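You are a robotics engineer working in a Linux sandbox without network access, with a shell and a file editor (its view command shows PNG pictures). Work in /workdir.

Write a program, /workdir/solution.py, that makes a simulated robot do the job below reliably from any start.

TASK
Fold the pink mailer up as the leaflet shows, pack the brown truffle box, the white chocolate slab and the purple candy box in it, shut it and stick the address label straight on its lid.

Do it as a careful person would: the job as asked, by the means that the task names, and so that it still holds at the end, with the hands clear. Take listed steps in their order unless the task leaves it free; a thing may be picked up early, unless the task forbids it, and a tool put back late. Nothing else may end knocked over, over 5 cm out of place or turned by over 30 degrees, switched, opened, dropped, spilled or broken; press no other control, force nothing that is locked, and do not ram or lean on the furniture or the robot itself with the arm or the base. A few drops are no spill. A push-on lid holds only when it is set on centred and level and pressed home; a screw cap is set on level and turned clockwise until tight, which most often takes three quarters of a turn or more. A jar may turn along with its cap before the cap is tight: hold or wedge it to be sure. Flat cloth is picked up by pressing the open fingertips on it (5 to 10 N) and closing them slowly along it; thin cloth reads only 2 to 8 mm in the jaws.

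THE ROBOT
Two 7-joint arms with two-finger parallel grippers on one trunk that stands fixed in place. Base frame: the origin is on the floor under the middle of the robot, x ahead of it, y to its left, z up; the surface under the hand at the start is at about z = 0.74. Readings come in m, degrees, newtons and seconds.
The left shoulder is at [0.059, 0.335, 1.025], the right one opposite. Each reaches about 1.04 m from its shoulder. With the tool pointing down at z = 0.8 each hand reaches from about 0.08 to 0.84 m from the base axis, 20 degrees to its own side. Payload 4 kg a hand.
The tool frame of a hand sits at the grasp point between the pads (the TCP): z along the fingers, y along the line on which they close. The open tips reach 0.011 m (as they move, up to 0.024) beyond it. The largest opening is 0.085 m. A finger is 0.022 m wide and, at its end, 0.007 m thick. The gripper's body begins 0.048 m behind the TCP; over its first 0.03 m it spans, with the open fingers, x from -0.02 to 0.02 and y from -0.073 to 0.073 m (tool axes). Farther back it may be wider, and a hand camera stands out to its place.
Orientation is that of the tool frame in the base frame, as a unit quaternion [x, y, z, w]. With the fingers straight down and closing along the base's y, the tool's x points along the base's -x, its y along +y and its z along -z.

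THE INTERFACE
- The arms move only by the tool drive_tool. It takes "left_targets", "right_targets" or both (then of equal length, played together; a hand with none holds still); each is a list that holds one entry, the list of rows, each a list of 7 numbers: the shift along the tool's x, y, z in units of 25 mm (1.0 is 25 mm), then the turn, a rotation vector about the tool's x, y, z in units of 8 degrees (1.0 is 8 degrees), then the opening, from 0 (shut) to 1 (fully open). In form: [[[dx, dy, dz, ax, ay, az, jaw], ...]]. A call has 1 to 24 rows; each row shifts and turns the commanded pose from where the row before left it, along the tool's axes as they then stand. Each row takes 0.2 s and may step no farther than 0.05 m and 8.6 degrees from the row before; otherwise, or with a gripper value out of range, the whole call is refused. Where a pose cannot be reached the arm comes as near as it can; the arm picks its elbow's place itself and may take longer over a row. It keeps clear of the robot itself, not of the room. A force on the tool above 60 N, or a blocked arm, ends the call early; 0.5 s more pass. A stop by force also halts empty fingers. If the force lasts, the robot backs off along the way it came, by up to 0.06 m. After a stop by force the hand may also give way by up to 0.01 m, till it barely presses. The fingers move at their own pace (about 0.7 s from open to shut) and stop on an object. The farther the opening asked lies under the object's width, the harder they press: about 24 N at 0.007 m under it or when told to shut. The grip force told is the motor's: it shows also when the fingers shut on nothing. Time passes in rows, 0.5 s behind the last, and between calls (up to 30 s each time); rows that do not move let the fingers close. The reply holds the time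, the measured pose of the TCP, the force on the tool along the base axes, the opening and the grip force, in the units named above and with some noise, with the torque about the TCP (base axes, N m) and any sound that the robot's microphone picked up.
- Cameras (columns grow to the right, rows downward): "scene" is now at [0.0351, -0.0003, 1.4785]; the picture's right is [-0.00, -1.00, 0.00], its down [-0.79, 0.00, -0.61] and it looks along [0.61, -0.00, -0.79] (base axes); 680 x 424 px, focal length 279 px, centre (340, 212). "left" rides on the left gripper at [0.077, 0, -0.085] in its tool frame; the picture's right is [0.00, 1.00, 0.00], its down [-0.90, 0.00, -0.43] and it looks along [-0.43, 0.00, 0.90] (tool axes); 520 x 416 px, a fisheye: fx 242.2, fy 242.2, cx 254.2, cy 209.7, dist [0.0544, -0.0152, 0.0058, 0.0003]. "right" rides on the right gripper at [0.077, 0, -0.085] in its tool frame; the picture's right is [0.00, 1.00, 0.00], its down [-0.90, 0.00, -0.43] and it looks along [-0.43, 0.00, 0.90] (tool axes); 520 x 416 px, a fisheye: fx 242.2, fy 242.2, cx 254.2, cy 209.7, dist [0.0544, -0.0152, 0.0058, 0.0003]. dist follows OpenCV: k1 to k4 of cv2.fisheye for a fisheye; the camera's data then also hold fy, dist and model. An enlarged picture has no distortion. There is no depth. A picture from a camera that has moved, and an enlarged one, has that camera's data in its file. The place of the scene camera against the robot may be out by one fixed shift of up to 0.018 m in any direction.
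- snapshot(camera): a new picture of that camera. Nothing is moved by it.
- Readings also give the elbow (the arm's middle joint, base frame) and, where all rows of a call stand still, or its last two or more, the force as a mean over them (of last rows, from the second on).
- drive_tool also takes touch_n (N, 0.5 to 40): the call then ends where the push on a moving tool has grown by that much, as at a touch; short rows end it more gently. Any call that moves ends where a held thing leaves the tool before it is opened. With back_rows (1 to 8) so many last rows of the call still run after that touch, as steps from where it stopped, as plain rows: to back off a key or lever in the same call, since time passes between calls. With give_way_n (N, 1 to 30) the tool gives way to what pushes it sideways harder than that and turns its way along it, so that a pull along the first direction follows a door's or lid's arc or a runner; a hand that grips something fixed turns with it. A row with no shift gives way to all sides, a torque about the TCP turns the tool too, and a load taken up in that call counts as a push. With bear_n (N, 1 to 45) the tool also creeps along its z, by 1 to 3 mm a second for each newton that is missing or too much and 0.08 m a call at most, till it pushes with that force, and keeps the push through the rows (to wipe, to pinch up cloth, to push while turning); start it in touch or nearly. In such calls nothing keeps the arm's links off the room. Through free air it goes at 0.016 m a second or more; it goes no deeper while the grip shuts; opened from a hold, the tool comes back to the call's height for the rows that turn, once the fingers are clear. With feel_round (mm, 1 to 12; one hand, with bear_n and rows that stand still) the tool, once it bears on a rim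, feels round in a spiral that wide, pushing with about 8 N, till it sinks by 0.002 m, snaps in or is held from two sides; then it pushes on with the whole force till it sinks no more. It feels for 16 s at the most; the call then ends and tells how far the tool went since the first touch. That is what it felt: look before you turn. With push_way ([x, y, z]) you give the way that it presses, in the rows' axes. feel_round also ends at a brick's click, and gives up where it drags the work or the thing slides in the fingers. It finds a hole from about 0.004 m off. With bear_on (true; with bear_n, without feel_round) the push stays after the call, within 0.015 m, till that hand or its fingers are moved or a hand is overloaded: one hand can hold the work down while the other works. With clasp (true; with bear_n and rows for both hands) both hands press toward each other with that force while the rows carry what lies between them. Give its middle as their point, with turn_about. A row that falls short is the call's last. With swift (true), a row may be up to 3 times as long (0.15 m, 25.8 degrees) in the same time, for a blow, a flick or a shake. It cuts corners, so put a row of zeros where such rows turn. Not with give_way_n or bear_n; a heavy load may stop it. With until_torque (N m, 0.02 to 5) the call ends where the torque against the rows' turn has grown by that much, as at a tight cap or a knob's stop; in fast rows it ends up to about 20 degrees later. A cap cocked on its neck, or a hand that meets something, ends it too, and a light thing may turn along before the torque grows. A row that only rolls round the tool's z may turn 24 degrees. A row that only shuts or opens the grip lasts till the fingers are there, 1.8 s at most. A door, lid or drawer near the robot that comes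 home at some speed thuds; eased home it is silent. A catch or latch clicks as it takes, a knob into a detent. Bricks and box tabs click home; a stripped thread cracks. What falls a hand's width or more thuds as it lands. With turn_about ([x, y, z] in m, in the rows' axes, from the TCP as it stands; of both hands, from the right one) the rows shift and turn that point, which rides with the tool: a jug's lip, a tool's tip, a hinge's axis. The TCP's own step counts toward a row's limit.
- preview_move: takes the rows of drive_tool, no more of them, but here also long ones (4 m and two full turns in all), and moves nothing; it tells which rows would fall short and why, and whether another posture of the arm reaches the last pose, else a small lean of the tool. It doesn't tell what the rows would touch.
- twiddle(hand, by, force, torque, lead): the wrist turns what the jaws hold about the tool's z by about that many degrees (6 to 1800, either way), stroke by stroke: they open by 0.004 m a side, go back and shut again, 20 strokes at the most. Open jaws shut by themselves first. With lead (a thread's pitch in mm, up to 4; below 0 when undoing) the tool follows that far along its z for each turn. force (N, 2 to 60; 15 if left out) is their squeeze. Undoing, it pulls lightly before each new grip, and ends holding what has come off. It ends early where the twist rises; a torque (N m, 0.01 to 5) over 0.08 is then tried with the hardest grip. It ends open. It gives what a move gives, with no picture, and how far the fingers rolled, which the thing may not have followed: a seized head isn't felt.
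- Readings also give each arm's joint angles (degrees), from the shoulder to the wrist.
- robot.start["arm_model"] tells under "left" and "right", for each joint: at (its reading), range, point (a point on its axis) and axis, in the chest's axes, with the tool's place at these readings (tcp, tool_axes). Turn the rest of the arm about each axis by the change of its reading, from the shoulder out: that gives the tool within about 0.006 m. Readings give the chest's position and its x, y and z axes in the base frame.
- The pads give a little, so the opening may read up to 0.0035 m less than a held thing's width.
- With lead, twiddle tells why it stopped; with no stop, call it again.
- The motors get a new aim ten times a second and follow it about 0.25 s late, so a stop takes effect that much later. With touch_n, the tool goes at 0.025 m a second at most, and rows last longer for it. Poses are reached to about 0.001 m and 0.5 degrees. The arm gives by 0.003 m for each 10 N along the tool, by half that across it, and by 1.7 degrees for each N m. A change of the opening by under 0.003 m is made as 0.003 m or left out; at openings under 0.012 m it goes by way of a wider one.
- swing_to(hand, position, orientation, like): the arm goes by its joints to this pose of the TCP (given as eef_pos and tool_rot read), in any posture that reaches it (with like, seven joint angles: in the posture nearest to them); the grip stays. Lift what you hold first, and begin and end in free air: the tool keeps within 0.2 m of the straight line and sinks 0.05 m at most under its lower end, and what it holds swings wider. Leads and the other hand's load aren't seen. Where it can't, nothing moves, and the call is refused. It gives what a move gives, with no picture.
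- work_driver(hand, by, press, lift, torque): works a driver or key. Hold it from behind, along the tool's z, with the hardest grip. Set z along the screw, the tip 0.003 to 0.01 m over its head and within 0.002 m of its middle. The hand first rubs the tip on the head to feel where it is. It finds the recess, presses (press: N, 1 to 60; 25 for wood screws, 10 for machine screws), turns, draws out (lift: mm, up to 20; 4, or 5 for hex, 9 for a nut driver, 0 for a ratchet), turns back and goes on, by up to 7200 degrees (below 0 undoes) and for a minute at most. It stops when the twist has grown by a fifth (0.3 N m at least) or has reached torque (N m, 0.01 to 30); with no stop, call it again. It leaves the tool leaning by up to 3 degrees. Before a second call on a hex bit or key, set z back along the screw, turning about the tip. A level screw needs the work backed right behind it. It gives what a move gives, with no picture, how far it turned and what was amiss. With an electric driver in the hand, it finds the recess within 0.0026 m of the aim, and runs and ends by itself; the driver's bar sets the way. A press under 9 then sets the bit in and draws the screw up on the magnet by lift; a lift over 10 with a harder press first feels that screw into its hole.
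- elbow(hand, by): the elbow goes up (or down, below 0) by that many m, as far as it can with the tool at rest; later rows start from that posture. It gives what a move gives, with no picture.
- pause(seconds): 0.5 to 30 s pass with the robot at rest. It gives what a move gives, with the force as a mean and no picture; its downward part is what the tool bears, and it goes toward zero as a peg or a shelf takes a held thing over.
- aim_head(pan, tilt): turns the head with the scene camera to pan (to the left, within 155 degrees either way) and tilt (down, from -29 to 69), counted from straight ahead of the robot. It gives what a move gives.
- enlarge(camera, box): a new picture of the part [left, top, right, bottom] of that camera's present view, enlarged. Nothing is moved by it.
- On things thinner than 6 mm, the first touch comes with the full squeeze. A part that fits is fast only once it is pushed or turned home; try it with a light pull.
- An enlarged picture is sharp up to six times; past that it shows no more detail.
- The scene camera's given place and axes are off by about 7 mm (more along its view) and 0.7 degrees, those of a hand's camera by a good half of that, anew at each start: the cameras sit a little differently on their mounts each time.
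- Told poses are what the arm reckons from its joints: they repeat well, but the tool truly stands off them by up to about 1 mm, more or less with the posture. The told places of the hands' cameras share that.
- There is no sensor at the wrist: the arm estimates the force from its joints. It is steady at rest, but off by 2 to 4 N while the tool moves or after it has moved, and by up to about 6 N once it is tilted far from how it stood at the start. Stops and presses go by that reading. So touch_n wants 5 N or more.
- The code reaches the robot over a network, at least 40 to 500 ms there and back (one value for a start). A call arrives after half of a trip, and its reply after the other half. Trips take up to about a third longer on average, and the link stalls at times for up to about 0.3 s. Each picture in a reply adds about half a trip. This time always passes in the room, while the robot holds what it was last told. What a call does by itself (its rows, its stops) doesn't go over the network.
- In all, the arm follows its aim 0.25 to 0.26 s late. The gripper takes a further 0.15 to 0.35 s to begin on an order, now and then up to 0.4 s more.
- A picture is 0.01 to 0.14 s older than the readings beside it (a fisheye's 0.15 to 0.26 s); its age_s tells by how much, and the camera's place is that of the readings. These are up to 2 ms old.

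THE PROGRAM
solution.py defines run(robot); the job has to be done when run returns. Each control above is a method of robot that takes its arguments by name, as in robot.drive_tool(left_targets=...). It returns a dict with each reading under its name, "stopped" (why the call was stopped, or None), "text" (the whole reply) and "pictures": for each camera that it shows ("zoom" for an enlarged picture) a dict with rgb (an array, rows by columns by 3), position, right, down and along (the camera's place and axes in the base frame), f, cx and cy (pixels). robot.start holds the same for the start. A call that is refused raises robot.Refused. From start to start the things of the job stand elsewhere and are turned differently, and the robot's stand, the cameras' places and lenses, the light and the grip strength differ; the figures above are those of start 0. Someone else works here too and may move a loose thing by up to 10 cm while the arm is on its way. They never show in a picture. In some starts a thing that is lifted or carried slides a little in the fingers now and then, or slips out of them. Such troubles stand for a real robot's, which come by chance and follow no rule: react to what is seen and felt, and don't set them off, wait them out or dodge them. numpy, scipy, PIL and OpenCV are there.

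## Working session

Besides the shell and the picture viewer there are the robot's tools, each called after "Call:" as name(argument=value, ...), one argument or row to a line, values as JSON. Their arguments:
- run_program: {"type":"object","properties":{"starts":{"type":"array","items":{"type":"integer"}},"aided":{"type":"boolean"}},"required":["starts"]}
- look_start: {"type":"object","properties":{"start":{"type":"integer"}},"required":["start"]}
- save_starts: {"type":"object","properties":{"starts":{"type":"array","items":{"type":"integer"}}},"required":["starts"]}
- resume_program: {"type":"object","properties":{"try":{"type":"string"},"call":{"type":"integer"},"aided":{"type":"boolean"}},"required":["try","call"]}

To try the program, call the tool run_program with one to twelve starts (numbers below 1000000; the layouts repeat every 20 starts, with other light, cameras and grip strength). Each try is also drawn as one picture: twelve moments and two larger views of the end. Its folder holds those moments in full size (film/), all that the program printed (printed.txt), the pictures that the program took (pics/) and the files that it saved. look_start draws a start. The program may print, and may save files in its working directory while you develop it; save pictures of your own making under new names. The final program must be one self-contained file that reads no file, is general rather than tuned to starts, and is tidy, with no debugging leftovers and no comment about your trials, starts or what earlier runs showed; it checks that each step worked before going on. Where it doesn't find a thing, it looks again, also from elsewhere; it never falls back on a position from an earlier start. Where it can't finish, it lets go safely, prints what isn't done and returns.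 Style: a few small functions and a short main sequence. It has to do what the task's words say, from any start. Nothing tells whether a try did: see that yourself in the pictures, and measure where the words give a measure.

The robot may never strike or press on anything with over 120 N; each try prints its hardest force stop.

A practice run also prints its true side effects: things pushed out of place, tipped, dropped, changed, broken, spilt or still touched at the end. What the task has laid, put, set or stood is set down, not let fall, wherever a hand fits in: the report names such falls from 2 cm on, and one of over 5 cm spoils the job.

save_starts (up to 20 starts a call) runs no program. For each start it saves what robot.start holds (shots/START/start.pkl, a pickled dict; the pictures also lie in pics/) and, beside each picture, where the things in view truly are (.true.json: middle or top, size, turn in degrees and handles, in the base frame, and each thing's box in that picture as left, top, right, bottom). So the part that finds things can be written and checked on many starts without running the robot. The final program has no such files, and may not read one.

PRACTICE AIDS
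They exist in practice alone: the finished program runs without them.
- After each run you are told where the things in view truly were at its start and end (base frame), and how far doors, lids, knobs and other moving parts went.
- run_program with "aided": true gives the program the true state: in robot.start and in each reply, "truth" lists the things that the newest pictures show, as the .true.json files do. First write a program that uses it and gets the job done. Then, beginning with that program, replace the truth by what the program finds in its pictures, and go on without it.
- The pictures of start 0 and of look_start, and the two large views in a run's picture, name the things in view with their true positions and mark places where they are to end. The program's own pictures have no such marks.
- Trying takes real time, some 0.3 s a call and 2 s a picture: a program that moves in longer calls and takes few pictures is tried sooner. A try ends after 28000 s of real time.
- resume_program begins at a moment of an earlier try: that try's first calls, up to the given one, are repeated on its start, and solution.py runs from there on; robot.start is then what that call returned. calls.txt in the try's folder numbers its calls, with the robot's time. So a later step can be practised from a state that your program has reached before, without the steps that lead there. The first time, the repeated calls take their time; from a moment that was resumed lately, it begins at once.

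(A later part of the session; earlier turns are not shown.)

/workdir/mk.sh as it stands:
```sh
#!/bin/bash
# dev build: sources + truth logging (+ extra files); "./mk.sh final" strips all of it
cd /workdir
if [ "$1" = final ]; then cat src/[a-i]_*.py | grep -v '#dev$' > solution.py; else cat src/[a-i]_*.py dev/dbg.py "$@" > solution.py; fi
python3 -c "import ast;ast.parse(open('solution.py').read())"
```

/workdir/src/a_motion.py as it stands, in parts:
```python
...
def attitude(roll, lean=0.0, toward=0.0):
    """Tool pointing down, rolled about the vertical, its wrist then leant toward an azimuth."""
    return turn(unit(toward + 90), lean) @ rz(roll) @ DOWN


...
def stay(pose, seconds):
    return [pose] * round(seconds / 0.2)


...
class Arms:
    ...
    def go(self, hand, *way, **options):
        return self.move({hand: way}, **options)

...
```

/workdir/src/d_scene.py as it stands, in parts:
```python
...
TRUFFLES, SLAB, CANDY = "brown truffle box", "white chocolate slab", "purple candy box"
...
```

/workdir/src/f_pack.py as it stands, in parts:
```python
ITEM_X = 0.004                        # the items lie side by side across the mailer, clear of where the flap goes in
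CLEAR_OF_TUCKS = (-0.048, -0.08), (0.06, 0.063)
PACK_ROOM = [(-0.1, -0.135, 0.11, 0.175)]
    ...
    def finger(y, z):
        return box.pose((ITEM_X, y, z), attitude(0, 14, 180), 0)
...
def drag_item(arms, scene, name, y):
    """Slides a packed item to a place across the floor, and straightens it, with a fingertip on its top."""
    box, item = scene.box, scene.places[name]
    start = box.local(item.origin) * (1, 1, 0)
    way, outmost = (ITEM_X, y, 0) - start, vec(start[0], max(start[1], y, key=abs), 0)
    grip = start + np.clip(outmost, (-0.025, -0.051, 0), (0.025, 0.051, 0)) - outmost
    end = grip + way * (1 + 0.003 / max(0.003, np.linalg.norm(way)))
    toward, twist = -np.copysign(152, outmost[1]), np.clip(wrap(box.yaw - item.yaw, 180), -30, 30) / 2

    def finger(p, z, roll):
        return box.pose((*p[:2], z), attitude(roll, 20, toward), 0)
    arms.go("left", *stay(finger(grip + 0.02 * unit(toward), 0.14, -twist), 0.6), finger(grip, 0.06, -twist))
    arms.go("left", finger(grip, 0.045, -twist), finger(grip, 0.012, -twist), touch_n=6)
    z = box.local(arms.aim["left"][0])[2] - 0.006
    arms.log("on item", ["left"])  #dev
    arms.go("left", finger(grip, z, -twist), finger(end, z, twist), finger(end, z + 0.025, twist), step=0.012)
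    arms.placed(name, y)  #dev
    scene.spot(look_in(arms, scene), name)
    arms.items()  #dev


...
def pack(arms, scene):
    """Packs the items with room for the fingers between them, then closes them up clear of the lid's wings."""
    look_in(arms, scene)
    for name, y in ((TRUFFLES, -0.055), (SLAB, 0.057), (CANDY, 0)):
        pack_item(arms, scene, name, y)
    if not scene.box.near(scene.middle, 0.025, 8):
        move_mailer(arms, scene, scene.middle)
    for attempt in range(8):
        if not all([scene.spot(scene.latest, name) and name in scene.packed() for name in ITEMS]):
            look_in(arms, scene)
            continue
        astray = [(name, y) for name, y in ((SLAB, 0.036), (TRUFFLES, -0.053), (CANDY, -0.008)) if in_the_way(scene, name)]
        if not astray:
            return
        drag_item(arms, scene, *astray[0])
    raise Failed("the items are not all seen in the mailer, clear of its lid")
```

```bash
cd /workdir; python3 - <<'E'
import re
p='src/f_pack.py'; s=open(p).read()
s=s.replace("CLEAR_OF_TUCKS = (-0.048, -0.08), (0.06, 0.063)","CLEAR_OF_TUCKS = (-0.048, -0.07), (0.06, 0.07)")
s=s.replace("np.clip(outmost, (-0.025, -0.051, 0), (0.025, 0.051, 0))","np.clip(outmost, (-0.025, -0.055, 0), (0.025, 0.055, 0))")
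s=s.replace("-np.copysign(152, outmost[1])","-np.copysign(148, outmost[1])").replace("attitude(roll, 20, toward), 0)\n    arms.go(\"left\", *stay(finger(grip + 0.02","attitude(roll, 22, toward), 0)\n    arms.go(\"left\", *stay(finger(grip + 0.02")
s=s.replace("((SLAB, 0.036), (TRUFFLES, -0.053), (CANDY, -0.008))","((SLAB, 0.042), (TRUFFLES, -0.042), (CANDY, 0))")
open(p,'w').write(s)
E
diff old/src_1600/f_pack.py src/f_pack.py; python3 dev/odd.py 060 | cut -c1-220; cat dev/dbg.py
```

```text
4c4
< CLEAR_OF_TUCKS = (-0.048, -0.08), (0.06, 0.063)
---
> CLEAR_OF_TUCKS = (-0.048, -0.07), (0.06, 0.07)
127c127
<     grip = start + np.clip(outmost, (-0.025, -0.051, 0), (0.025, 0.051, 0)) - outmost
---
>     grip = start + np.clip(outmost, (-0.025, -0.055, 0), (0.025, 0.055, 0)) - outmost
129c129
<     toward, twist = -np.copysign(152, outmost[1]), np.clip(wrap(box.yaw - item.yaw, 180), -30, 30) / 2
---
>     toward, twist = -np.copysign(148, outmost[1]), np.clip(wrap(box.yaw - item.yaw, 180), -30, 30) / 2
132c132
<         return box.pose((*p[:2], z), attitude(roll, 20, toward), 0)
---
>         return box.pose((*p[:2], z), attitude(roll, 22, toward), 0)
235c235
<         astray = [(name, y) for name, y in ((SLAB, 0.036), (TRUFFLES, -0.053), (CANDY, -0.008)) if in_the_way(scene, name)]
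---
>         astray = [(name, y) for name, y in ((SLAB, 0.042), (TRUFFLES, -0.042), (CANDY, 0)) if in_the_way(scene, name)]
== 060_start82 touch 0.1  
== 060_start83 touch -0.3  
== 060_start85 touch -0.3 tookx4 
  see 16r mailer 0.84 0.3s err -0.1,-3.6,-0.4 was 0.6,-1.6,0.1 lid=1
NOTE t346 heard: thud | stopped in row 6 (left hand): the held thing left the tool
== 060_start86 touch -0.6  
NOTE t178 stopped in row 14 (left hand): the held thing left the tool
== 060_start87 touch -0.2  
  see 09l mailer 0.96 0.2s err -1.1,3.7,-0.5 was -0.9,2.4,-0.5 front=59
  see 10l mailer 0.92 0.3s err -0.9,3.7,-0.9 was 1.8,6.7,0.5 front=57 back=96 lid=-0
  see 17r mailer 0.69 0.3s err -0.8,0.1,-0.3 was -0.9,-2.1,-0.4 lid=0
== 060_start88 touch -0.1 onx3 
  see 25l mailer 0.91 0.2s err -1.8,3.6,-0.4 was -2.1,1.7,-0.2 lid=0
  see 29l mailer 0.93 0.2s err -1.7,3.4,-0.4 was -2.4,1.4,0.3 lid=1
  see 31l mailer 0.84 0.3s err -3.7,1.2,-0.1 was -2.0,1.6,-0.1 lid=-1
== 060_start89 touch 0.2  
== 060_start91 touch 0.2 liftx5 pinchx6 
  see 07l mailer 0.99 0.2s err -3.4,-1.3,-0.6 was 0.0,-0.4,0.2
  see 08l mailer 1.00 0.1s err -3.4,-1.8,-0.6 was -3.4,-1.3,-0.6 front=5
  see 11l mailer 0.98 0.3s err -2.8,3.3,-0.1 was 0.6,3.6,1.4 front=57 back=95 lid=-0
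  see 15l mailer 0.92 0.3s err -3.9,1.4,-0.3 was -4.1,0.5,-0.0 back=91 lid=-2
== 060_start94 touch -0.2 onx3 
  see 18l mailer 0.69 0.2s err 1.3,-0.2,-0.3 was 0.0,1.0,0.0 lid=-0
  see 32l mailer 0.69 0.3s err 1.0,-0.4,-0.5 was 1.0,0.2,-0.6 lid=0
== 060_start95 touch -0.1  
  see 20l truffle 0.670 0.6s err -2.0,-9.9,3.0 was -1.1,-64.0,-2.0
  see 21l truffle 0.303 1.0s MISSED was -1.6,-69.3,3.0
NOTE t515 stopped in row 3 (left hand): the held thing left the tool

# ---------------- development helpers (truth) ----------------
import pickle, time, traceback
ZB=0.748; RESUME=None; FALLBACK=False
_Arms,_Scene=Arms,Scene
def _proj(c,P):
    d=np.asarray(P,float)-c['position']; z=d@c['along']
    return np.stack([c['cx']+c['f']*(d@c['right'])/z,c['cy']+c['f']*(d@c['down'])/z],-1)
def _key(n): return ''.join(w[0] for w in n.split()[2:]).upper()
class Arms(_Arms):
    def __init__(s,robot):
        s.T={}; s.now={}; s.fake=type(robot).__name__=='Fake'; s.ang={}; s.scene=None; s.calls=0; s.tr(robot.start); super().__init__(robot)
        if RESUME and not s.fake:
            for h,(p,q,w) in RESUME['aim'].items(): s.aim[h]=(vec(*p),Rotation.from_quat(q).as_matrix(),w)
    @property
    def box(s): return s.scene.places.get(MAILER,HOME)
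    def force(s,h): return vec(*s.read[h+'_contact_force'])
    def holds(s,h,t): return s.fake or super().holds(h,t)
    def move(s,ways,step=0.04,carrying=False,patience=8,**o):
        r=super().move(ways,step,carrying,patience,**o)
        if s.fake and o.get('touch_n')==7: s.read['left_eef_pos']=s.robot.lift(ZB+CARD-s.tip('left')[2]); s.aim['left']=(s.tip('left'),*s.aim['left'][1:]); return False
        return r
    def note(s,r):
        super().note(r); s.tr(r); s.calls+=1
        if s.fake: return r
        st=dict(clock=round(s.read['clock'],1),aim={h:(p.round(5).tolist(),Rotation.from_matrix(R).as_quat().round(6).tolist(),float(w)) for h,(p,R,w) in s.aim.items()})
        if s.scene: st.update(places={n:(f.origin.round(5).tolist(),float(f.yaw)) for n,f in s.scene.places.items()},board=s.scene.board.origin.tolist(),folds=dict(s.scene.folds),mounts={h:m.tolist() for h,m in s.scene.mounts.items()})
        open('aims.txt','a').write(repr(st)+'\n')
        open('joints.txt','a').write('%.1f %s %s\n'%(s.read['clock'],np.round(s.read['left_joint angles']).astype(int).tolist(),np.round(s.read['right_joint angles']).astype(int).tolist()))
        notes=[l for l in r['text'].split('\n') if l and not l.startswith(('stops so far','clock','left_','right_','chest','head','left joints','right joints'))]
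        if notes and not r.get('pictures'): s.out('NOTE t%.0f'%s.read['clock'],' | '.join(notes)[:200].replace('; the commanded pose is now the measured one',''), *[np.round(s.read[h+'_joint angles']).tolist() for h in HANDS if h+' hand out' in r['text']])
        return r
    def out(s,*a):
        a=[np.round(x,1) if isinstance(x,np.ndarray) else round(x,2) if isinstance(x,float) else x for x in a]
        if s.fake: print(*a)
        else: print(*a,file=open('log.txt','a'))
    def tr(s,r):
        s.now={t['name']:t for t in r.get('truth',[])}; s.T.update(s.now)
    def tbox(s): m=s.T[MAILER]; return Frame((*m['centre'][:2],ZB),s.box.yaw+wrap(m['yaw']+90-s.box.yaw))
    def see(s,at=(0.03,0,0.05),r=0.2):
        if s.fake: return
        P=s.box.point(*at); c=s.robot.start['pictures']['scene'] if 'scene' in s.robot.start.get('pictures',{}) else s.robot.snapshot(camera='scene')['pictures']['scene']
        u=_proj(c,P); k=r*c['f']/((P-c['position'])@c['along'])
        s.tr(s.robot.enlarge(camera='scene',box=[int(u[0]-k),int(u[1]-k*.7),int(u[0]+k),int(u[1]+k*.7)]))
    def ignore(s,n):
        if s.fake: s.robot.off.add(n)
    def placed(s,n,y):
        if s.fake: s.scene.places[n]=Frame(s.box.point(ITEM_X,y,CARD),s.box.yaw)
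    def items(s):
        if s.fake or MAILER not in s.T: return
        F=s.tbox(); s.out('items',[(n.split()[1],*np.round(F.local(s.T[n]['centre'])*1000).astype(int).tolist(),round(wrap(s.T[n]['yaw']-F.yaw,180)),s.T[n].get('tilt')) for n in ITEMS if n in s.T])
    def label(s,tag,F):
        if s.fake or LABEL not in s.T: return
        t=s.T[LABEL]; s.out('  label',tag,'t%.0f'%s.read['clock'],F.local(t['centre'])*1000,'yaw',float(wrap(t['yaw']+90-F.yaw)),'tilt',t.get('tilt'),LABEL in s.now,'R',F.local(s.tip('right'))*1000,np.round(s.force('right')),'w%.1f'%(s.width('right')*1000),'L',np.round(s.force('left')))
    def log(s,tag,hands=HANDS):
        o=['%-8s'%tag,'t%.0f'%s.read['clock']]
        for h in hands:
            if np.linalg.norm(s.tip(h)-s.box.origin)<0.3: o+=[h[0],'%.0f,%.0f,%.0f'%tuple(s.box.local(s.tip(h))*1000),'F%.0f,%.0f,%.0f'%tuple(s.force(h)@s.box.R),'w%.1f'%(s.width(h)*1000)]
        m=s.now.get(MAILER)
        if m: o+=['| d%.0f,%.0f,%.0f'%tuple(s.box.local(m['centre'])*1000),'y%.0f'%wrap(m['yaw']+90-s.box.yaw),'tilt%s'%m.get('tilt')]
        o+=[_key(n)+'=%.0f'%t['now'] for n,t in sorted(s.now.items()) if 'now' in t and (abs(t['now'])>3 or 'back wall' in n)]
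        s.out(*[x for x in o if x!='tilt0'])
    def expect(s,skip='',**ang):
        s.ang={**s.ang,**ang}; s.skip=skip
        if s.fake: s.robot.expect(s.box,s.ang,skip.split())
    def expect_none(s,places,shape):
        s.out('way',[(*np.round(p.origin[:2],3).tolist(),round(p.yaw)) for p in places[::max(1,len(places)-1)]])
        if s.fake: s.robot.pan={}; s.robot.slide(places,shape)
    def sweep(s,angles,hand):
        if s.fake:
            for b in angles: s.expect('TF L BW' if b>200 else '',BW=b,L=0); s.robot.check('sweep%d'%b,[hand])
            s.expect('TF L BW LLW RLW LBE RBE')
_find_board,_label_over_lid=find_board,label_over_lid
class _NoView:
    def remount(s,m): pass
class Scene(_Scene):
    def __init__(s,arms):
        global find_board,label_over_lid,true_grip
        super().__init__(arms); arms.scene=s; s.n=0; s.share=0
        if arms.fake:
            find_board=lambda v,z: Frame((*arms.T['parcel board']['centre'][:2],z),0)
            true_grip=lambda a,v,n,g: g
            label_over_lid=lambda v,box,*a: Frame(box.point(*LABEL_SPOT),box.yaw)
        elif RESUME and 'places' in RESUME:
            s.places={n:Frame(*f) for n,f in RESUME['places'].items()}; s.board=Frame(RESUME['board'],0); s.folds=RESUME['folds']; s.mounts={h:vec(*m) for h,m in RESUME['mounts'].items()}
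    def view(s,hand):
        a=s.arms
        if a.fake: a.robot.snapshot(camera=hand); s.latest=_NoView(); return s.latest
        v=super().view(hand); s.n+=1; v.tag='%02d%s'%(s.n,hand[0])
        pickle.dump(dict(pic=v.pic,T=dict(a.T),now=a.now,hand=hand,folds=dict(s.folds),mount=s.mounts[hand].copy(),board=s.board.origin,clock=a.read['clock'],
                         where=[f.name for f in traceback.extract_stack()[-7:-1]],places={n:(f.origin,f.yaw) for n,f in s.places.items()},read={k:x for k,x in a.read.items() if k not in('pictures','truth')}),open(f'view_{v.tag}.pkl','wb'))
        return v
    def truth(s,name):
        t=s.arms.T.get(name)
        if not t: return None
        z=s.top if name==MAILER else t['centre'][2]-t['size'][2]/2; yaw=t['yaw']+90*(name not in ITEMS)
        last=s.places[name].yaw if name in s.places else 90*(name==MAILER)
        return Frame((*t['centre'][:2],z),last+wrap(yaw-last,360 if name==MAILER else 180))
    def calibrate(s,hand,views):
        if s.arms.fake: return True
        ok=super().calibrate(hand,views); t=s.truth(MAILER)
        if t: s.arms.out('  calibrated',t.local(s.box.origin)*1000,float(s.box.yaw-t.yaw))
        return ok
    def spot(s,view,name):
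        a=s.arms
        if a.fake:
            if name not in s.places or name==LABEL: s.places[name]=s.truth(name)
            s.angles={k:v[0] for k,v in s.folds.items()}; return True
        before=s.places.get(name); t0=time.process_time(); ok=super().spot(view,name); t=s.truth(name); o=['  see',view.tag,name.split()[1],'%.2f'%s.share if name==MAILER else '%.3f'%s.share,'%.1fs'%(time.process_time()-t0)]
        if not ok: o+=['MISSED']
        if t:
            e=lambda f:'%.1f,%.1f,%.1f'%(*t.local(f.origin)[:2]*1000,wrap(f.yaw-t.yaw,180))
            if ok: o+=['err',e(s.places[name])]
            if before: o+=['was',e(before)]
            if ok and name==MAILER: o+=['%s=%.0f'%(k,v) for k,v in s.angles.items() if k in('front','back','lid') and s.folds[k][1]>1]
            if name not in a.now: o+=['(stale)']
            if FALLBACK and ok and name in a.now and np.linalg.norm(t.local(s.places[name].origin)[:2])>.007 and s.mounts['right'].any(): s.places[name]=t; o+=['FELL BACK']
        a.out(*o); return ok
```

```bash
cd /workdir; ./mk.sh && python3 dev/fake.py 0,3,11 2>&1 | tail -30 | cut -c1-170; ./mk.sh final; grep -n -i -E 'dev|truth|debug|arms\.(log|out|expect|label|items|ignore|placed|sweep|fake)' solution.py; python3 -m pyflakes solution.py 2>&1 | head; awk 'length>150' solution.py | wc -l; wc -l solution.py; python3 - <<'E'
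import ast,re,collections
src=open('solution.py').read(); t=ast.parse(src)
names=collections.Counter(re.findall(r'[A-Za-z_]\w*',src))
for n in ast.walk(t):
    if isinstance(n,(ast.FunctionDef,ast.ClassDef)) and names[n.name]<2: print('unused def',n.name)
    if isinstance(n,ast.Name) and isinstance(n.ctx,ast.Store) and names[n.id]<2: print('unused var',n.id,n.lineno)
for f in ast.walk(t):
    if isinstance(f,ast.FunctionDef):
        loads={n.id for n in ast.walk(f) if isinstance(n,ast.Name) and isinstance(n.ctx,ast.Load)}
        for n in ast.walk(f):
            if isinstance(n,ast.Name) and isinstance(n.ctx,ast.Store) and n.id not in loads and n.id!='_': print('unused local',f.name,n.id,n.lineno)
        for a in f.args.args:
            if a.arg not in loads and a.arg!='self': print('unused arg',f.name,a.arg)
E
```

```text
time [439, 437, 442]
take_edge:722/lift_edge:697 | left low 1 [0]
fold_side:999/fold_ears:908 | left link-LLW 2 ALL
pack:1264/drag_item:1163 | left link-LWT 1 ALL
pack:1264/drag_item:1163 | left link-LIW 0 ALL
pack:1264/drag_item:1163 | left link-RWT 1 ALL
pack:1264/drag_item:1163 | left link-RIW 0 ALL
shut:1421/tuck_flap:1390 | left knuckle-LOW -2 ALL
shut:1421/tuck_flap:1390 | left knuckle-LWT -2 ALL
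shut:1421/tuck_flap:1390 | left knuckle-LFE 0 ALL
shut:1421/tuck_flap:1390 | left tip-LIW 0 ALL
shut:1422/press_lid:1399 | left knuckle-LFE 2 ALL
shut:1422/press_lid:1399 | left knuckle-LOW -2 ALL
shut:1422/press_lid:1399 | left knuckle-LWT -1 ALL
shut:1422/press_lid:1399 | left tip-LIW 1 ALL
shut:1422/press_lid:1399 | left tip-LOW 2 ALL
shut:1422/press_lid:1399 | left tip-LWT 1 ALL
fetch_label:1465/take_label:1445 | right tip-label feeder 8 ALL
stick_label:1492 | right tip-RLW 1 ALL
stick_label:1492 | right tip-RWT 2 ALL
stick_label:1492 | right tip-RIW 2 ALL
stick_label:1492 | right tip-ROW 2 ALL
take_edge:722/lift_edge:697 | right low 1 [3, 11]
python3.13: No module named pyflakes
1
1418 solution.py
unused def run
unused local raise_back attempt 810
unused local take_front attempt 841
unused local fold_side attempt 953
unused local pack attempt 1187
unused local fetch_label attempt 1362
```

Call:
run_program(
  starts=[1000,1001,1002,1003,1004,1005,1006,1007,1008,1009],
)

```text
start 1000: the program ran to its end; ended at 507 s after 223 calls; force stops 0; side effects: none; picture: runs/061_start1000/film.png
truly, at the start (base frame, m): pink mailer middle [0.515, -0.07, 0.749], turned -90.0 degrees; brown truffle box middle [0.516, 0.278, 0.757], turned -104.0 degrees; pink mailer inside top [0.519, -0.07, 0.751], turned -90.0 degrees; white chocolate slab middle [0.74, 0.191, 0.756], turned -23.0 degrees; purple candy box middle [0.744, 0.277, 0.757], turned 39.0 degrees; address label middle [0.563, -0.39, 0.824], turned -90.0 degrees; pink mailer left inner wall middle [0.515, 0.124, 0.749], turned to -0.0 degrees (shut 90.0, open 0.0); pink mailer right wall top middle [0.515, -0.23, 0.749], turned to -0.0 degrees (shut 90.0, open 0.0); pink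 mailer right outer wall middle [0.515, -0.195, 0.749], turned to 0.0 degrees (shut 90.0, open 0.0); pink mailer right inner wall middle [0.515, -0.264, 0.749], turned to -0.0 degrees (shut 90.0, open 0.0); pink mailer left wall top middle [0.515, 0.09, 0.749], turned to -0.0 degrees (shut 90.0, open 0.0); pink mailer right front ear middle [0.428, -0.185, 0.749], turned to -0.0 degrees (shut 90.0, open 0.0); pink mailer right back ear middle [0.602, -0.185, 0.749], turned to 0.0 degrees (shut 90.0, open 0.0); pink mailer left outer wall middle [0.515, 0.055, 0.749], turned to 0.0 degrees (shut 90.0, open 0.0); pink mailer left front ear middle [0.428, 0.045, 0.749], turned to -0.0 degrees (shut 90.0, open 0.0); label feeder middle [0.621, -0.39, 0.785], turned -90.0 degrees
truly, at the end (base frame, m): pink mailer inside top [0.511, -0.095, 0.751], turned -89.0 degrees; address label middle [0.518, -0.114, 0.812], turned -86.0 degrees; label feeder middle [0.622, -0.39, 0.785], turned -90.0 degrees; pink mailer right wall top middle [0.508, -0.186, 0.812], turned to 91.1 degrees (shut 90.0, open 0.0); pink mailer right outer wall middle [0.508, -0.189, 0.781], turned to 89.6 degrees (shut 90.0, open 0.0); pink mailer right lid wing middle [0.509, -0.177, 0.787], turned to 90.5 degrees (shut 90.0, open 0.0); pink mailer right inner wall middle [0.508, -0.182, 0.781], turned to 88.3 degrees (shut 90.0, open 0.0); pink mailer lid middle [0.508, -0.095, 0.81], turned to 91.5 degrees (shut 90.0, open 0.0); red checked napkin middle [0.793, 0.463, 0.76], its own corners [[0.688, 0.487, 0.741], [0.743, 0.412, 0.741], [0.754, 0.384, 0.741], [0.904, 0.533, 0.741]], 26% lying open; pink mailer back wall middle [0.563, -0.095, 0.781], turned to 90.9 degrees (shut 90.0, open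 0.0); pink mailer front wall middle [0.45, -0.096, 0.781], turned to 89.3 degrees (shut 90.0, open 0.0); pink mailer tuck flap middle [0.453, -0.096, 0.78], turned to 88.1 degrees (shut 90.0, open 0.0); pink t-shirt middle [0.766, -0.629, 0.772], its own corners (two of the hem, then the upper outer ends) [[0.771, -0.708, 0.741], [0.762, -0.636, 0.741], [0.864, -0.579, 0.741], [0.689, -0.683, 0.741]], the middle of its top edge [0.788, -0.545, 0.745], 20% lying open; parcel board middle [0.611, -0.07, 0.744], turned -90.0 degrees
truly, parts that move: pink mailer left inner wall turns from 90 (shut) to 0 (open) degrees: -0 at the start, -0 to 109.4 on the way, 90 at the end; pink mailer right wall top turns from 90 (shut) to 0 (open) degrees: -0 at the start, -0 to 99 on the way, 91.1 at the end; pink mailer right outer wall turns from 90 (shut) to 0 (open) degrees: 0 at the start, -0.1 to 90.2 on the way, 89.6 at the end; pink mailer right inner wall turns from 90 (shut) to 0 (open) degrees: -0 at the start, -0 to 108.9 on the way, 88.3 at the end; pink mailer left wall top turns from 90 (shut) to 0 (open) degrees: -0 at the start, -0.4 to 98.7 on the way, 89.4 at the end; pink mailer right front ear turns from 90 (shut) to 0 (open) degrees: -0 at the start, -0 to 159.5 on the way, 89.5 at the end; pink mailer right back ear turns from 90 (shut) to 0 (open) degrees: 0 at the start, -39.1 to 170 on the way, 89.5 at the end; pink mailer left outer wall turns from 90 (shut) to 0 (open) degrees: 0 at the start, -5.8 to 90.1 on the way, 89.6 at the end

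start 1001: the program ran to its end; ended at 219 s after 82 calls; force stops 0; side effects: none; picture: runs/061_start1001/film.png
truly, at the start (base frame, m): pink mailer middle [0.512, -0.006, 0.749], turned 139.0 degrees; brown truffle box middle [0.329, 0.265, 0.757], turned -128.0 degrees; pink mailer inside top [0.509, -0.009, 0.751], turned 139.0 degrees; white chocolate slab middle [0.459, 0.252, 0.756], turned -139.0 degrees; purple candy box middle [0.589, 0.342, 0.757], turned 131.0 degrees; address label middle [0.463, -0.34, 0.824], turned -90.0 degrees; pink mailer right front ear middle [0.482, 0.135, 0.749], turned to -0.0 degrees (shut 90.0, open 0.0); pink mailer back wall middle [0.454, -0.072, 0.749], turned to -0.0 degrees (shut 90.0, open 0.0); pink mailer lid middle [0.397, -0.137, 0.749], turned to 0.0 degrees (shut 90.0, open 0.0); pink mailer right inner wall middle [0.366, 0.122, 0.749], turned to -0.0 degrees (shut 90.0, open 0.0); pink mailer left back ear middle [0.542, -0.147, 0.749], turned to 0.0 degrees (shut 90.0, open 0.0); parcel board middle [0.51, -0.02, 0.744], turned -90.0 degrees; pink mailer right wall top middle [0.392, 0.099, 0.749], turned to -0.0 degrees (shut 90.0, open 0.0); pink mailer left lid wing middle [0.476, -0.207, 0.749], turned to 0.0 degrees (shut 90.0, open 0.0); pink mailer right back ear middle [0.368, 0.004, 0.749], turned to 0.0 degrees (shut 90.0, open 0.0); pink mailer right lid wing middle [0.318, -0.069, 0.749], turned to 0.0 degrees (shut 90.0, open 0.0)
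truly, at the end (base frame, m): pink mailer middle [0.467, -0.023, 0.749], turned -74.0 degrees; brown truffle box middle [0.329, 0.265, 0.757], turned -128.0 degrees; pink mailer inside top [0.471, -0.022, 0.751], turned -74.0 degrees; white chocolate slab middle [0.411, 0.23, 0.756], turned -146.0 degrees; purple candy box middle [0.589, 0.342, 0.757], turned 131.0 degrees; address label middle [0.463, -0.34, 0.823], turned -90.0 degrees; label feeder middle [0.521, -0.34, 0.785], turned -90.0 degrees; pink mailer right inner wall middle [0.523, -0.209, 0.75], turned to 0.0 degrees (shut 90.0, open 0.0); red checked napkin middle [0.693, 0.513, 0.76], its own corners [[0.588, 0.536, 0.741], [0.643, 0.462, 0.741], [0.654, 0.433, 0.741], [0.805, 0.583, 0.741]], 26% lying open; pink mailer right lid wing middle [0.566, -0.103, 0.867], turned to 0.1 degrees (shut 90.0, open 0.0); pink mailer left lid wing middle [0.507, 0.099, 0.867], turned to 0.5 degrees (shut 90.0, open 0.0); pink t-shirt middle [0.666, -0.579, 0.772], its own corners (two of the hem, then the upper outer ends) [[0.67, -0.658, 0.741], [0.662, -0.586, 0.741], [0.764, -0.53, 0.741], [0.589, -0.634, 0.741]], the middle of its top edge [0.688, -0.495, 0.745], 20% lying open; pink mailer right wall top middle [0.513, -0.176, 0.75], turned to 0.0 degrees (shut 90.0, open 0.0); pink mailer right front ear middle [0.431, -0.153, 0.775], turned to -0.0 degrees (shut 90.0, open 0.0); pink mailer right outer wall middle [0.503, -0.143, 0.75], turned to 0.2 degrees (shut 90.0, open 0.0); pink mailer left inner wall middle [0.412, 0.163, 0.75], turned to 0.1 degrees (shut 90.0, open 0.0)
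truly, parts that move: pink mailer right front ear turns from 90 (shut) to 0 (open) degrees: -0 at the start, -0 to -0 on the way, -0 at the end; pink mailer back wall turns from 90 (shut) to 0 (open) degrees: -0 at the start, -0 to 162.5 on the way, 82.5 at the end; pink mailer lid turns from 90 (shut) to 0 (open) degrees: 0 at the start, -1.7 to 6.3 on the way, -0.1 at the end; pink mailer right inner wall turns from 90 (shut) to 0 (open) degrees: -0 at the start, -0 to -0 on the way, 0 at the end; pink mailer left back ear turns from 90 (shut) to 0 (open) degrees: 0 at the start, -77.9 to 169.5 on the way, 93.2 at the end; pink mailer right wall top turns from 90 (shut) to 0 (open) degrees: -0 at the start, -0 to -0 on the way, 0 at the end; pink mailer left lid wing turns from 90 (shut) to 0 (open) degrees: 0 at the start, 0 to 0.5 on the way, 0.5 at the end; pink mailer right back ear turns from 90 (shut) to 0 (open) degrees: 0 at the start, -39.5 to 0 on the way, -33.8 at the end
Stopped: no hold on the mailer's left inner panel. Not done: fold the mailer, pack it, shut it, stick the label on.

start 1002: the program ran to its end; ended at 506 s after 215 calls; force stops 0; side effects: none; picture: runs/061_start1002/film.png
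truly, at the start (base frame, m): pink mailer middle [0.515, -0.07, 0.749], turned -90.0 degrees; brown truffle box middle [0.588, 0.251, 0.757], turned 85.0 degrees; pink mailer inside top [0.519, -0.07, 0.751], turned -90.0 degrees; white chocolate slab middle [0.424, 0.239, 0.756], turned -162.0 degrees; purple candy box middle [0.726, 0.225, 0.757], turned -26.0 degrees; address label middle [0.563, -0.39, 0.824], turned -90.0 degrees; pink mailer right front ear middle [0.428, -0.185, 0.749], turned to -0.0 degrees (shut 90.0, open 0.0); pink mailer front wall middle [0.427, -0.07, 0.749], turned to 0.0 degrees (shut 90.0, open 0.0); pink mailer right outer wall middle [0.515, -0.195, 0.749], turned to 0.0 degrees (shut 90.0, open 0.0); pink mailer right wall top middle [0.515, -0.23, 0.749], turned to -0.0 degrees (shut 90.0, open 0.0); pink mailer left inner wall middle [0.515, 0.124, 0.749], turned to -0.0 degrees (shut 90.0, open 0.0); pink mailer right inner wall middle [0.515, -0.264, 0.749], turned to -0.0 degrees (shut 90.0, open 0.0); pink mailer left wall top middle [0.515, 0.09, 0.749], turned to -0.0 degrees (shut 90.0, open 0.0); pink mailer left front ear middle [0.428, 0.045, 0.749], turned to -0.0 degrees (shut 90.0, open 0.0); pink mailer right back ear middle [0.602, -0.185, 0.749], turned to 0.0 degrees (shut 90.0, open 0.0); pink mailer back wall middle [0.603, -0.07, 0.749], turned to -0.0 degrees (shut 90.0, open 0.0)
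truly, at the end (base frame, m): pink mailer inside top [0.509, -0.07, 0.751], turned -89.0 degrees; address label middle [0.509, -0.09, 0.812], turned -86.0 degrees; label feeder middle [0.622, -0.39, 0.785], turned -90.0 degrees; pink mailer right wall top middle [0.507, -0.16, 0.812], turned to 91.3 degrees (shut 90.0, open 0.0); pink mailer right outer wall middle [0.507, -0.164, 0.781], turned to 89.6 degrees (shut 90.0, open 0.0); pink mailer right lid wing middle [0.508, -0.151, 0.787], turned to 91.7 degrees (shut 90.0, open 0.0); pink mailer right inner wall middle [0.507, -0.156, 0.781], turned to 88.1 degrees (shut 90.0, open 0.0); red checked napkin middle [0.793, 0.463, 0.76], its own corners [[0.688, 0.487, 0.741], [0.743, 0.412, 0.741], [0.754, 0.384, 0.741], [0.904, 0.533, 0.741]], 26% lying open; pink mailer lid middle [0.506, -0.07, 0.81], turned to 91.5 degrees (shut 90.0, open 0.0); pink mailer back wall middle [0.561, -0.069, 0.781], turned to 90.9 degrees (shut 90.0, open 0.0); pink mailer front wall middle [0.448, -0.071, 0.781], turned to 89.4 degrees (shut 90.0, open 0.0); pink mailer tuck flap middle [0.451, -0.071, 0.78], turned to 88.1 degrees (shut 90.0, open 0.0); pink t-shirt middle [0.766, -0.629, 0.772], its own corners (two of the hem, then the upper outer ends) [[0.771, -0.708, 0.741], [0.762, -0.636, 0.741], [0.864, -0.579, 0.741], [0.689, -0.683, 0.741]], the middle of its top edge [0.788, -0.545, 0.745], 20% lying open; pink mailer left wall top middle [0.503, 0.02, 0.812], turned to 90.7 degrees (shut 90.0, open 0.0); parcel board middle [0.611, -0.07, 0.744], turned -90.0 degrees
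truly, parts that move: pink mailer right front ear turns from 90 (shut) to 0 (open) degrees: -0 at the start, -0 to 159.6 on the way, 89.5 at the end; pink mailer front wall turns from 90 (shut) to 0 (open) degrees: 0 at the start, 0 to 89.8 on the way, 89.4 at the end; pink mailer right outer wall turns from 90 (shut) to 0 (open) degrees: 0 at the start, -0.1 to 90.2 on the way, 89.6 at the end; pink mailer right wall top turns from 90 (shut) to 0 (open) degrees: -0 at the start, -0 to 98.5 on the way, 91.3 at the end; pink mailer left inner wall turns from 90 (shut) to 0 (open) degrees: -0 at the start, -0 to 108.9 on the way, 88.7 at the end; pink mailer right inner wall turns from 90 (shut) to 0 (open) degrees: -0 at the start, -0 to 109.4 on the way, 88.1 at the end; pink mailer left wall top turns from 90 (shut) to 0 (open) degrees: -0 at the start, -0.6 to 98.8 on the way, 90.7 at the end; pink mailer left front ear turns from 90 (shut) to 0 (open) degrees: -0 at the start, -0 to 157.7 on the way, 89.5 at the end

start 1003: the program ran to its end; ended at 520 s after 224 calls; force stops 0; side effects: none; picture: runs/061_start1003/film.png
truly, at the start (base frame, m): pink mailer middle [0.415, -0.12, 0.749], turned -90.0 degrees; brown truffle box middle [0.339, 0.172, 0.757], turned 94.0 degrees; pink mailer inside top [0.419, -0.12, 0.751], turned -90.0 degrees; white chocolate slab middle [0.629, 0.175, 0.756], turned 21.0 degrees; purple candy box middle [0.425, 0.246, 0.757], turned 91.0 degrees; address label middle [0.463, -0.44, 0.824], turned -90.0 degrees; pink mailer right wall top middle [0.415, -0.28, 0.749], turned to -0.0 degrees (shut 90.0, open 0.0); pink mailer right inner wall middle [0.415, -0.314, 0.749], turned to -0.0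 degrees (shut 90.0, open 0.0); pink mailer right outer wall middle [0.415, -0.245, 0.749], turned to 0.0 degrees (shut 90.0, open 0.0); pink mailer right back ear middle [0.502, -0.235, 0.749], turned to 0.0 degrees (shut 90.0, open 0.0); label feeder middle [0.521, -0.44, 0.785], turned -90.0 degrees; pink mailer right lid wing middle [0.59, -0.225, 0.749], turned to 0.0 degrees (shut 90.0, open 0.0); pink mailer right front ear middle [0.328, -0.235, 0.749], turned to -0.0 degrees (shut 90.0, open 0.0); pink mailer left inner wall middle [0.415, 0.074, 0.749], turned to -0.0 degrees (shut 90.0, open 0.0); pink mailer back wall middle [0.503, -0.12, 0.749], turned to -0.0 degrees (shut 90.0, open 0.0); parcel board middle [0.51, -0.12, 0.744], turned -90.0 degrees
truly, at the end (base frame, m): pink mailer inside top [0.51, -0.13, 0.751], turned -89.0 degrees; address label middle [0.513, -0.149, 0.812], turned -88.0 degrees; label feeder middle [0.521, -0.44, 0.785], turned -90.0 degrees; pink mailer right wall top middle [0.508, -0.22, 0.812], turned to 92.4 degrees (shut 90.0, open 0.0); pink mailer right outer wall middle [0.508, -0.224, 0.781], turned to 89.6 degrees (shut 90.0, open 0.0); pink mailer right lid wing middle [0.509, -0.211, 0.787], turned to 91.5 degrees (shut 90.0, open 0.0); pink mailer right inner wall middle [0.508, -0.216, 0.781], turned to 86.9 degrees (shut 90.0, open 0.0); red checked napkin middle [0.693, 0.413, 0.76], its own corners [[0.588, 0.437, 0.741], [0.643, 0.362, 0.741], [0.654, 0.334, 0.741], [0.804, 0.483, 0.741]], 26% lying open; pink mailer lid middle [0.507, -0.13, 0.81], turned to 91.5 degrees (shut 90.0, open 0.0); pink mailer back wall middle [0.562, -0.129, 0.781], turned to 90.9 degrees (shut 90.0, open 0.0); pink mailer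 front wall middle [0.449, -0.131, 0.781], turned to 89.4 degrees (shut 90.0, open 0.0); pink mailer tuck flap middle [0.453, -0.131, 0.78], turned to 88.1 degrees (shut 90.0, open 0.0); parcel board middle [0.51, -0.12, 0.744], turned -90.0 degrees; pink t-shirt middle [0.666, -0.679, 0.772], its own corners (two of the hem, then the upper outer ends) [[0.671, -0.758, 0.741], [0.662, -0.686, 0.741], [0.764, -0.629, 0.741], [0.589, -0.733, 0.741]], the middle of its top edge [0.688, -0.595, 0.745], 20% lying open; pink mailer left wall top middle [0.505, -0.04, 0.812], turned to 91.0 degrees (shut 90.0, open 0.0); pink mailer left lid wing middle [0.506, -0.05, 0.787], turned to 95.7 degrees (shut 90.0, open 0.0)
truly, parts that move: pink mailer right wall top turns from 90 (shut) to 0 (open) degrees: -0 at the start, -0 to 98.9 on the way, 92.4 at the end; pink mailer right inner wall turns from 90 (shut) to 0 (open) degrees: -0 at the start, -0 to 109.4 on the way, 86.9 at the end; pink mailer right outer wall turns from 90 (shut) to 0 (open) degrees: 0 at the start, -0.1 to 90.4 on the way, 89.6 at the end; pink mailer right back ear turns from 90 (shut) to 0 (open) degrees: 0 at the start, -39.4 to 172 on the way, 89.5 at the end; pink mailer right lid wing turns from 90 (shut) to 0 (open) degrees: 0 at the start, 0 to 172 on the way, 91.5 at the end; pink mailer right front ear turns from 90 (shut) to 0 (open) degrees: -0 at the start, -0 to 157.3 on the way, 89.5 at the end; pink mailer left inner wall turns from 90 (shut) to 0 (open) degrees: -0 at the start, -0 to 109.6 on the way, 88.3 at the end; pink mailer back wall turns from 90 (shut) to 0 (open) degrees: -0 at the start, -0 to 162.5 on the way, 90.9 at the end

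start 1004: the program ran to its end; ended at 505 s after 213 calls; force stops 0; side effects: none; picture: runs/061_start1004/film.png
truly, at the start (base frame, m): pink mailer middle [0.465, -0.02, 0.749], turned -90.0 degrees; brown truffle box middle [0.53, 0.318, 0.757], turned -133.0 degrees; pink mailer inside top [0.469, -0.02, 0.751], turned -90.0 degrees; white chocolate slab middle [0.688, 0.226, 0.756], turned 98.0 degrees; purple candy box middle [0.64, 0.358, 0.757], turned 137.0 degrees; address label middle [0.513, -0.34, 0.824], turned -90.0 degrees; pink mailer left inner wall middle [0.465, 0.174, 0.749], turned to -0.0 degrees (shut 90.0, open 0.0); pink mailer right outer wall middle [0.465, -0.145, 0.749], turned to 0.0 degrees (shut 90.0, open 0.0); pink mailer left wall top middle [0.465, 0.14, 0.749], turned to -0.0 degrees (shut 90.0, open 0.0); pink mailer right front ear middle [0.378, -0.135, 0.749], turned to -0.0 degrees (shut 90.0, open 0.0); pink mailer right wall top middle [0.465, -0.18, 0.749], turned to -0.0 degrees (shut 90.0, open 0.0); pink mailer front wall middle [0.377, -0.02, 0.749], turned to 0.0 degrees (shut 90.0, open 0.0); pink mailer right back ear middle [0.552, -0.135, 0.749], turned to 0.0 degrees (shut 90.0, open 0.0); pink mailer left outer wall middle [0.465, 0.105, 0.749], turned to 0.0 degrees (shut 90.0, open 0.0); pink mailer right inner wall middle [0.465, -0.214, 0.749], turned to -0.0 degrees (shut 90.0, open 0.0); pink mailer back wall middle [0.553, -0.02, 0.749], turned to -0.0 degrees (shut 90.0, open 0.0)
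truly, at the end (base frame, m): pink mailer inside top [0.508, -0.022, 0.751], turned -88.0 degrees; address label middle [0.507, -0.041, 0.812], turned -87.0 degrees; label feeder middle [0.571, -0.339, 0.785], turned -90.0 degrees; pink mailer right wall top middle [0.507, -0.113, 0.812], turned to 91.5 degrees (shut 90.0, open 0.0); red checked napkin middle [0.743, 0.513, 0.76], its own corners [[0.638, 0.537, 0.741], [0.693, 0.462, 0.741], [0.704, 0.434, 0.741], [0.854, 0.583, 0.741]], 26% lying open; pink t-shirt middle [0.716, -0.579, 0.772], its own corners (two of the hem, then the upper outer ends) [[0.721, -0.658, 0.741], [0.712, -0.586, 0.741], [0.814, -0.529, 0.741], [0.639, -0.633, 0.741]], the middle of its top edge [0.738, -0.495, 0.745], 20% lying open; pink mailer right outer wall middle [0.507, -0.116, 0.781], turned to 89.6 degrees (shut 90.0, open 0.0); pink mailer right inner wall middle [0.507, -0.109, 0.781], turned to 87.8 degrees (shut 90.0, open 0.0); pink mailer right lid wing middle [0.508, -0.104, 0.787], turned to 90.9 degrees (shut 90.0, open 0.0); pink mailer left wall top middle [0.501, 0.068, 0.812], turned to 92.8 degrees (shut 90.0, open 0.0); pink mailer left outer wall middle [0.501, 0.071, 0.781], turned to 89.6 degrees (shut 90.0, open 0.0); pink mailer left inner wall middle [0.501, 0.064, 0.781], turned to 86.6 degrees (shut 90.0, open 0.0); pink mailer lid middle [0.504, -0.022, 0.81], turned to 91.5 degrees (shut 90.0, open 0.0)
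truly, parts that move: pink mailer left inner wall turns from 90 (shut) to 0 (open) degrees: -0 at the start, -0 to 109.8 on the way, 86.6 at the end; pink mailer right outer wall turns from 90 (shut) to 0 (open) degrees: 0 at the start, 0 to 90.4 on the way, 89.6 at the end; pink mailer left wall top turns from 90 (shut) to 0 (open) degrees: -0 at the start, -0.5 to 98.6 on the way, 92.8 at the end; pink mailer right front ear turns from 90 (shut) to 0 (open) degrees: -0 at the start, -0 to 157.3 on the way, 89.5 at the end; pink mailer right wall top turns from 90 (shut) to 0 (open) degrees: -0 at the start, -0 to 99 on the way, 91.5 at the end; pink mailer front wall turns from 90 (shut) to 0 (open) degrees: 0 at the start, 0 to 90.2 on the way, 89.4 at the end; pink mailer right back ear turns from 90 (shut) to 0 (open) degrees: 0 at the start, -38.9 to 170.6 on the way, 89.5 at the end; pink mailer left outer wall turns from 90 (shut) to 0 (open) degrees: 0 at the start, -4.8 to 90 on the way, 89.6 at the end

start 1005: the program ran to its end; ended at 513 s after 213 calls; force stops 0; side effects: none; picture: runs/061_start1005/film.png
truly, at the start (base frame, m): pink mailer middle [0.444, -0.004, 0.749], turned -55.0 degrees; brown truffle box middle [0.341, 0.3, 0.757], turned 160.0 degrees; pink mailer inside top [0.447, -0.002, 0.751], turned -55.0 degrees; white chocolate slab middle [0.49, 0.341, 0.756], turned 120.0 degrees; purple candy box middle [0.613, 0.343, 0.757], turned 141.0 degrees; address label middle [0.463, -0.34, 0.824], turned -90.0 degrees; pink mailer right front ear middle [0.44, -0.148, 0.749], turned to -0.0 degrees (shut 90.0, open 0.0); pink mailer right outer wall middle [0.516, -0.106, 0.749], turned to 0.0 degrees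 (shut 90.0, open 0.0); pink mailer front wall middle [0.372, -0.055, 0.749], turned to 0.0 degrees (shut 90.0, open 0.0); pink mailer right wall top middle [0.536, -0.134, 0.749], turned to -0.0 degrees (shut 90.0, open 0.0); parcel board middle [0.51, -0.02, 0.744], turned -90.0 degrees; pink mailer right inner wall middle [0.556, -0.162, 0.749], turned to -0.0 degrees (shut 90.0, open 0.0); pink mailer right back ear middle [0.581, -0.048, 0.749], turned to 0.0 degrees (shut 90.0, open 0.0); pink mailer back wall middle [0.516, 0.047, 0.749], turned to -0.0 degrees (shut 90.0, open 0.0); pink mailer left lid wing middle [0.526, 0.183, 0.749], turned to 0.0 degrees (shut 90.0, open 0.0); pink mailer left front ear middle [0.307, 0.04, 0.749], turned to -0.0 degrees (shut 90.0, open 0.0)
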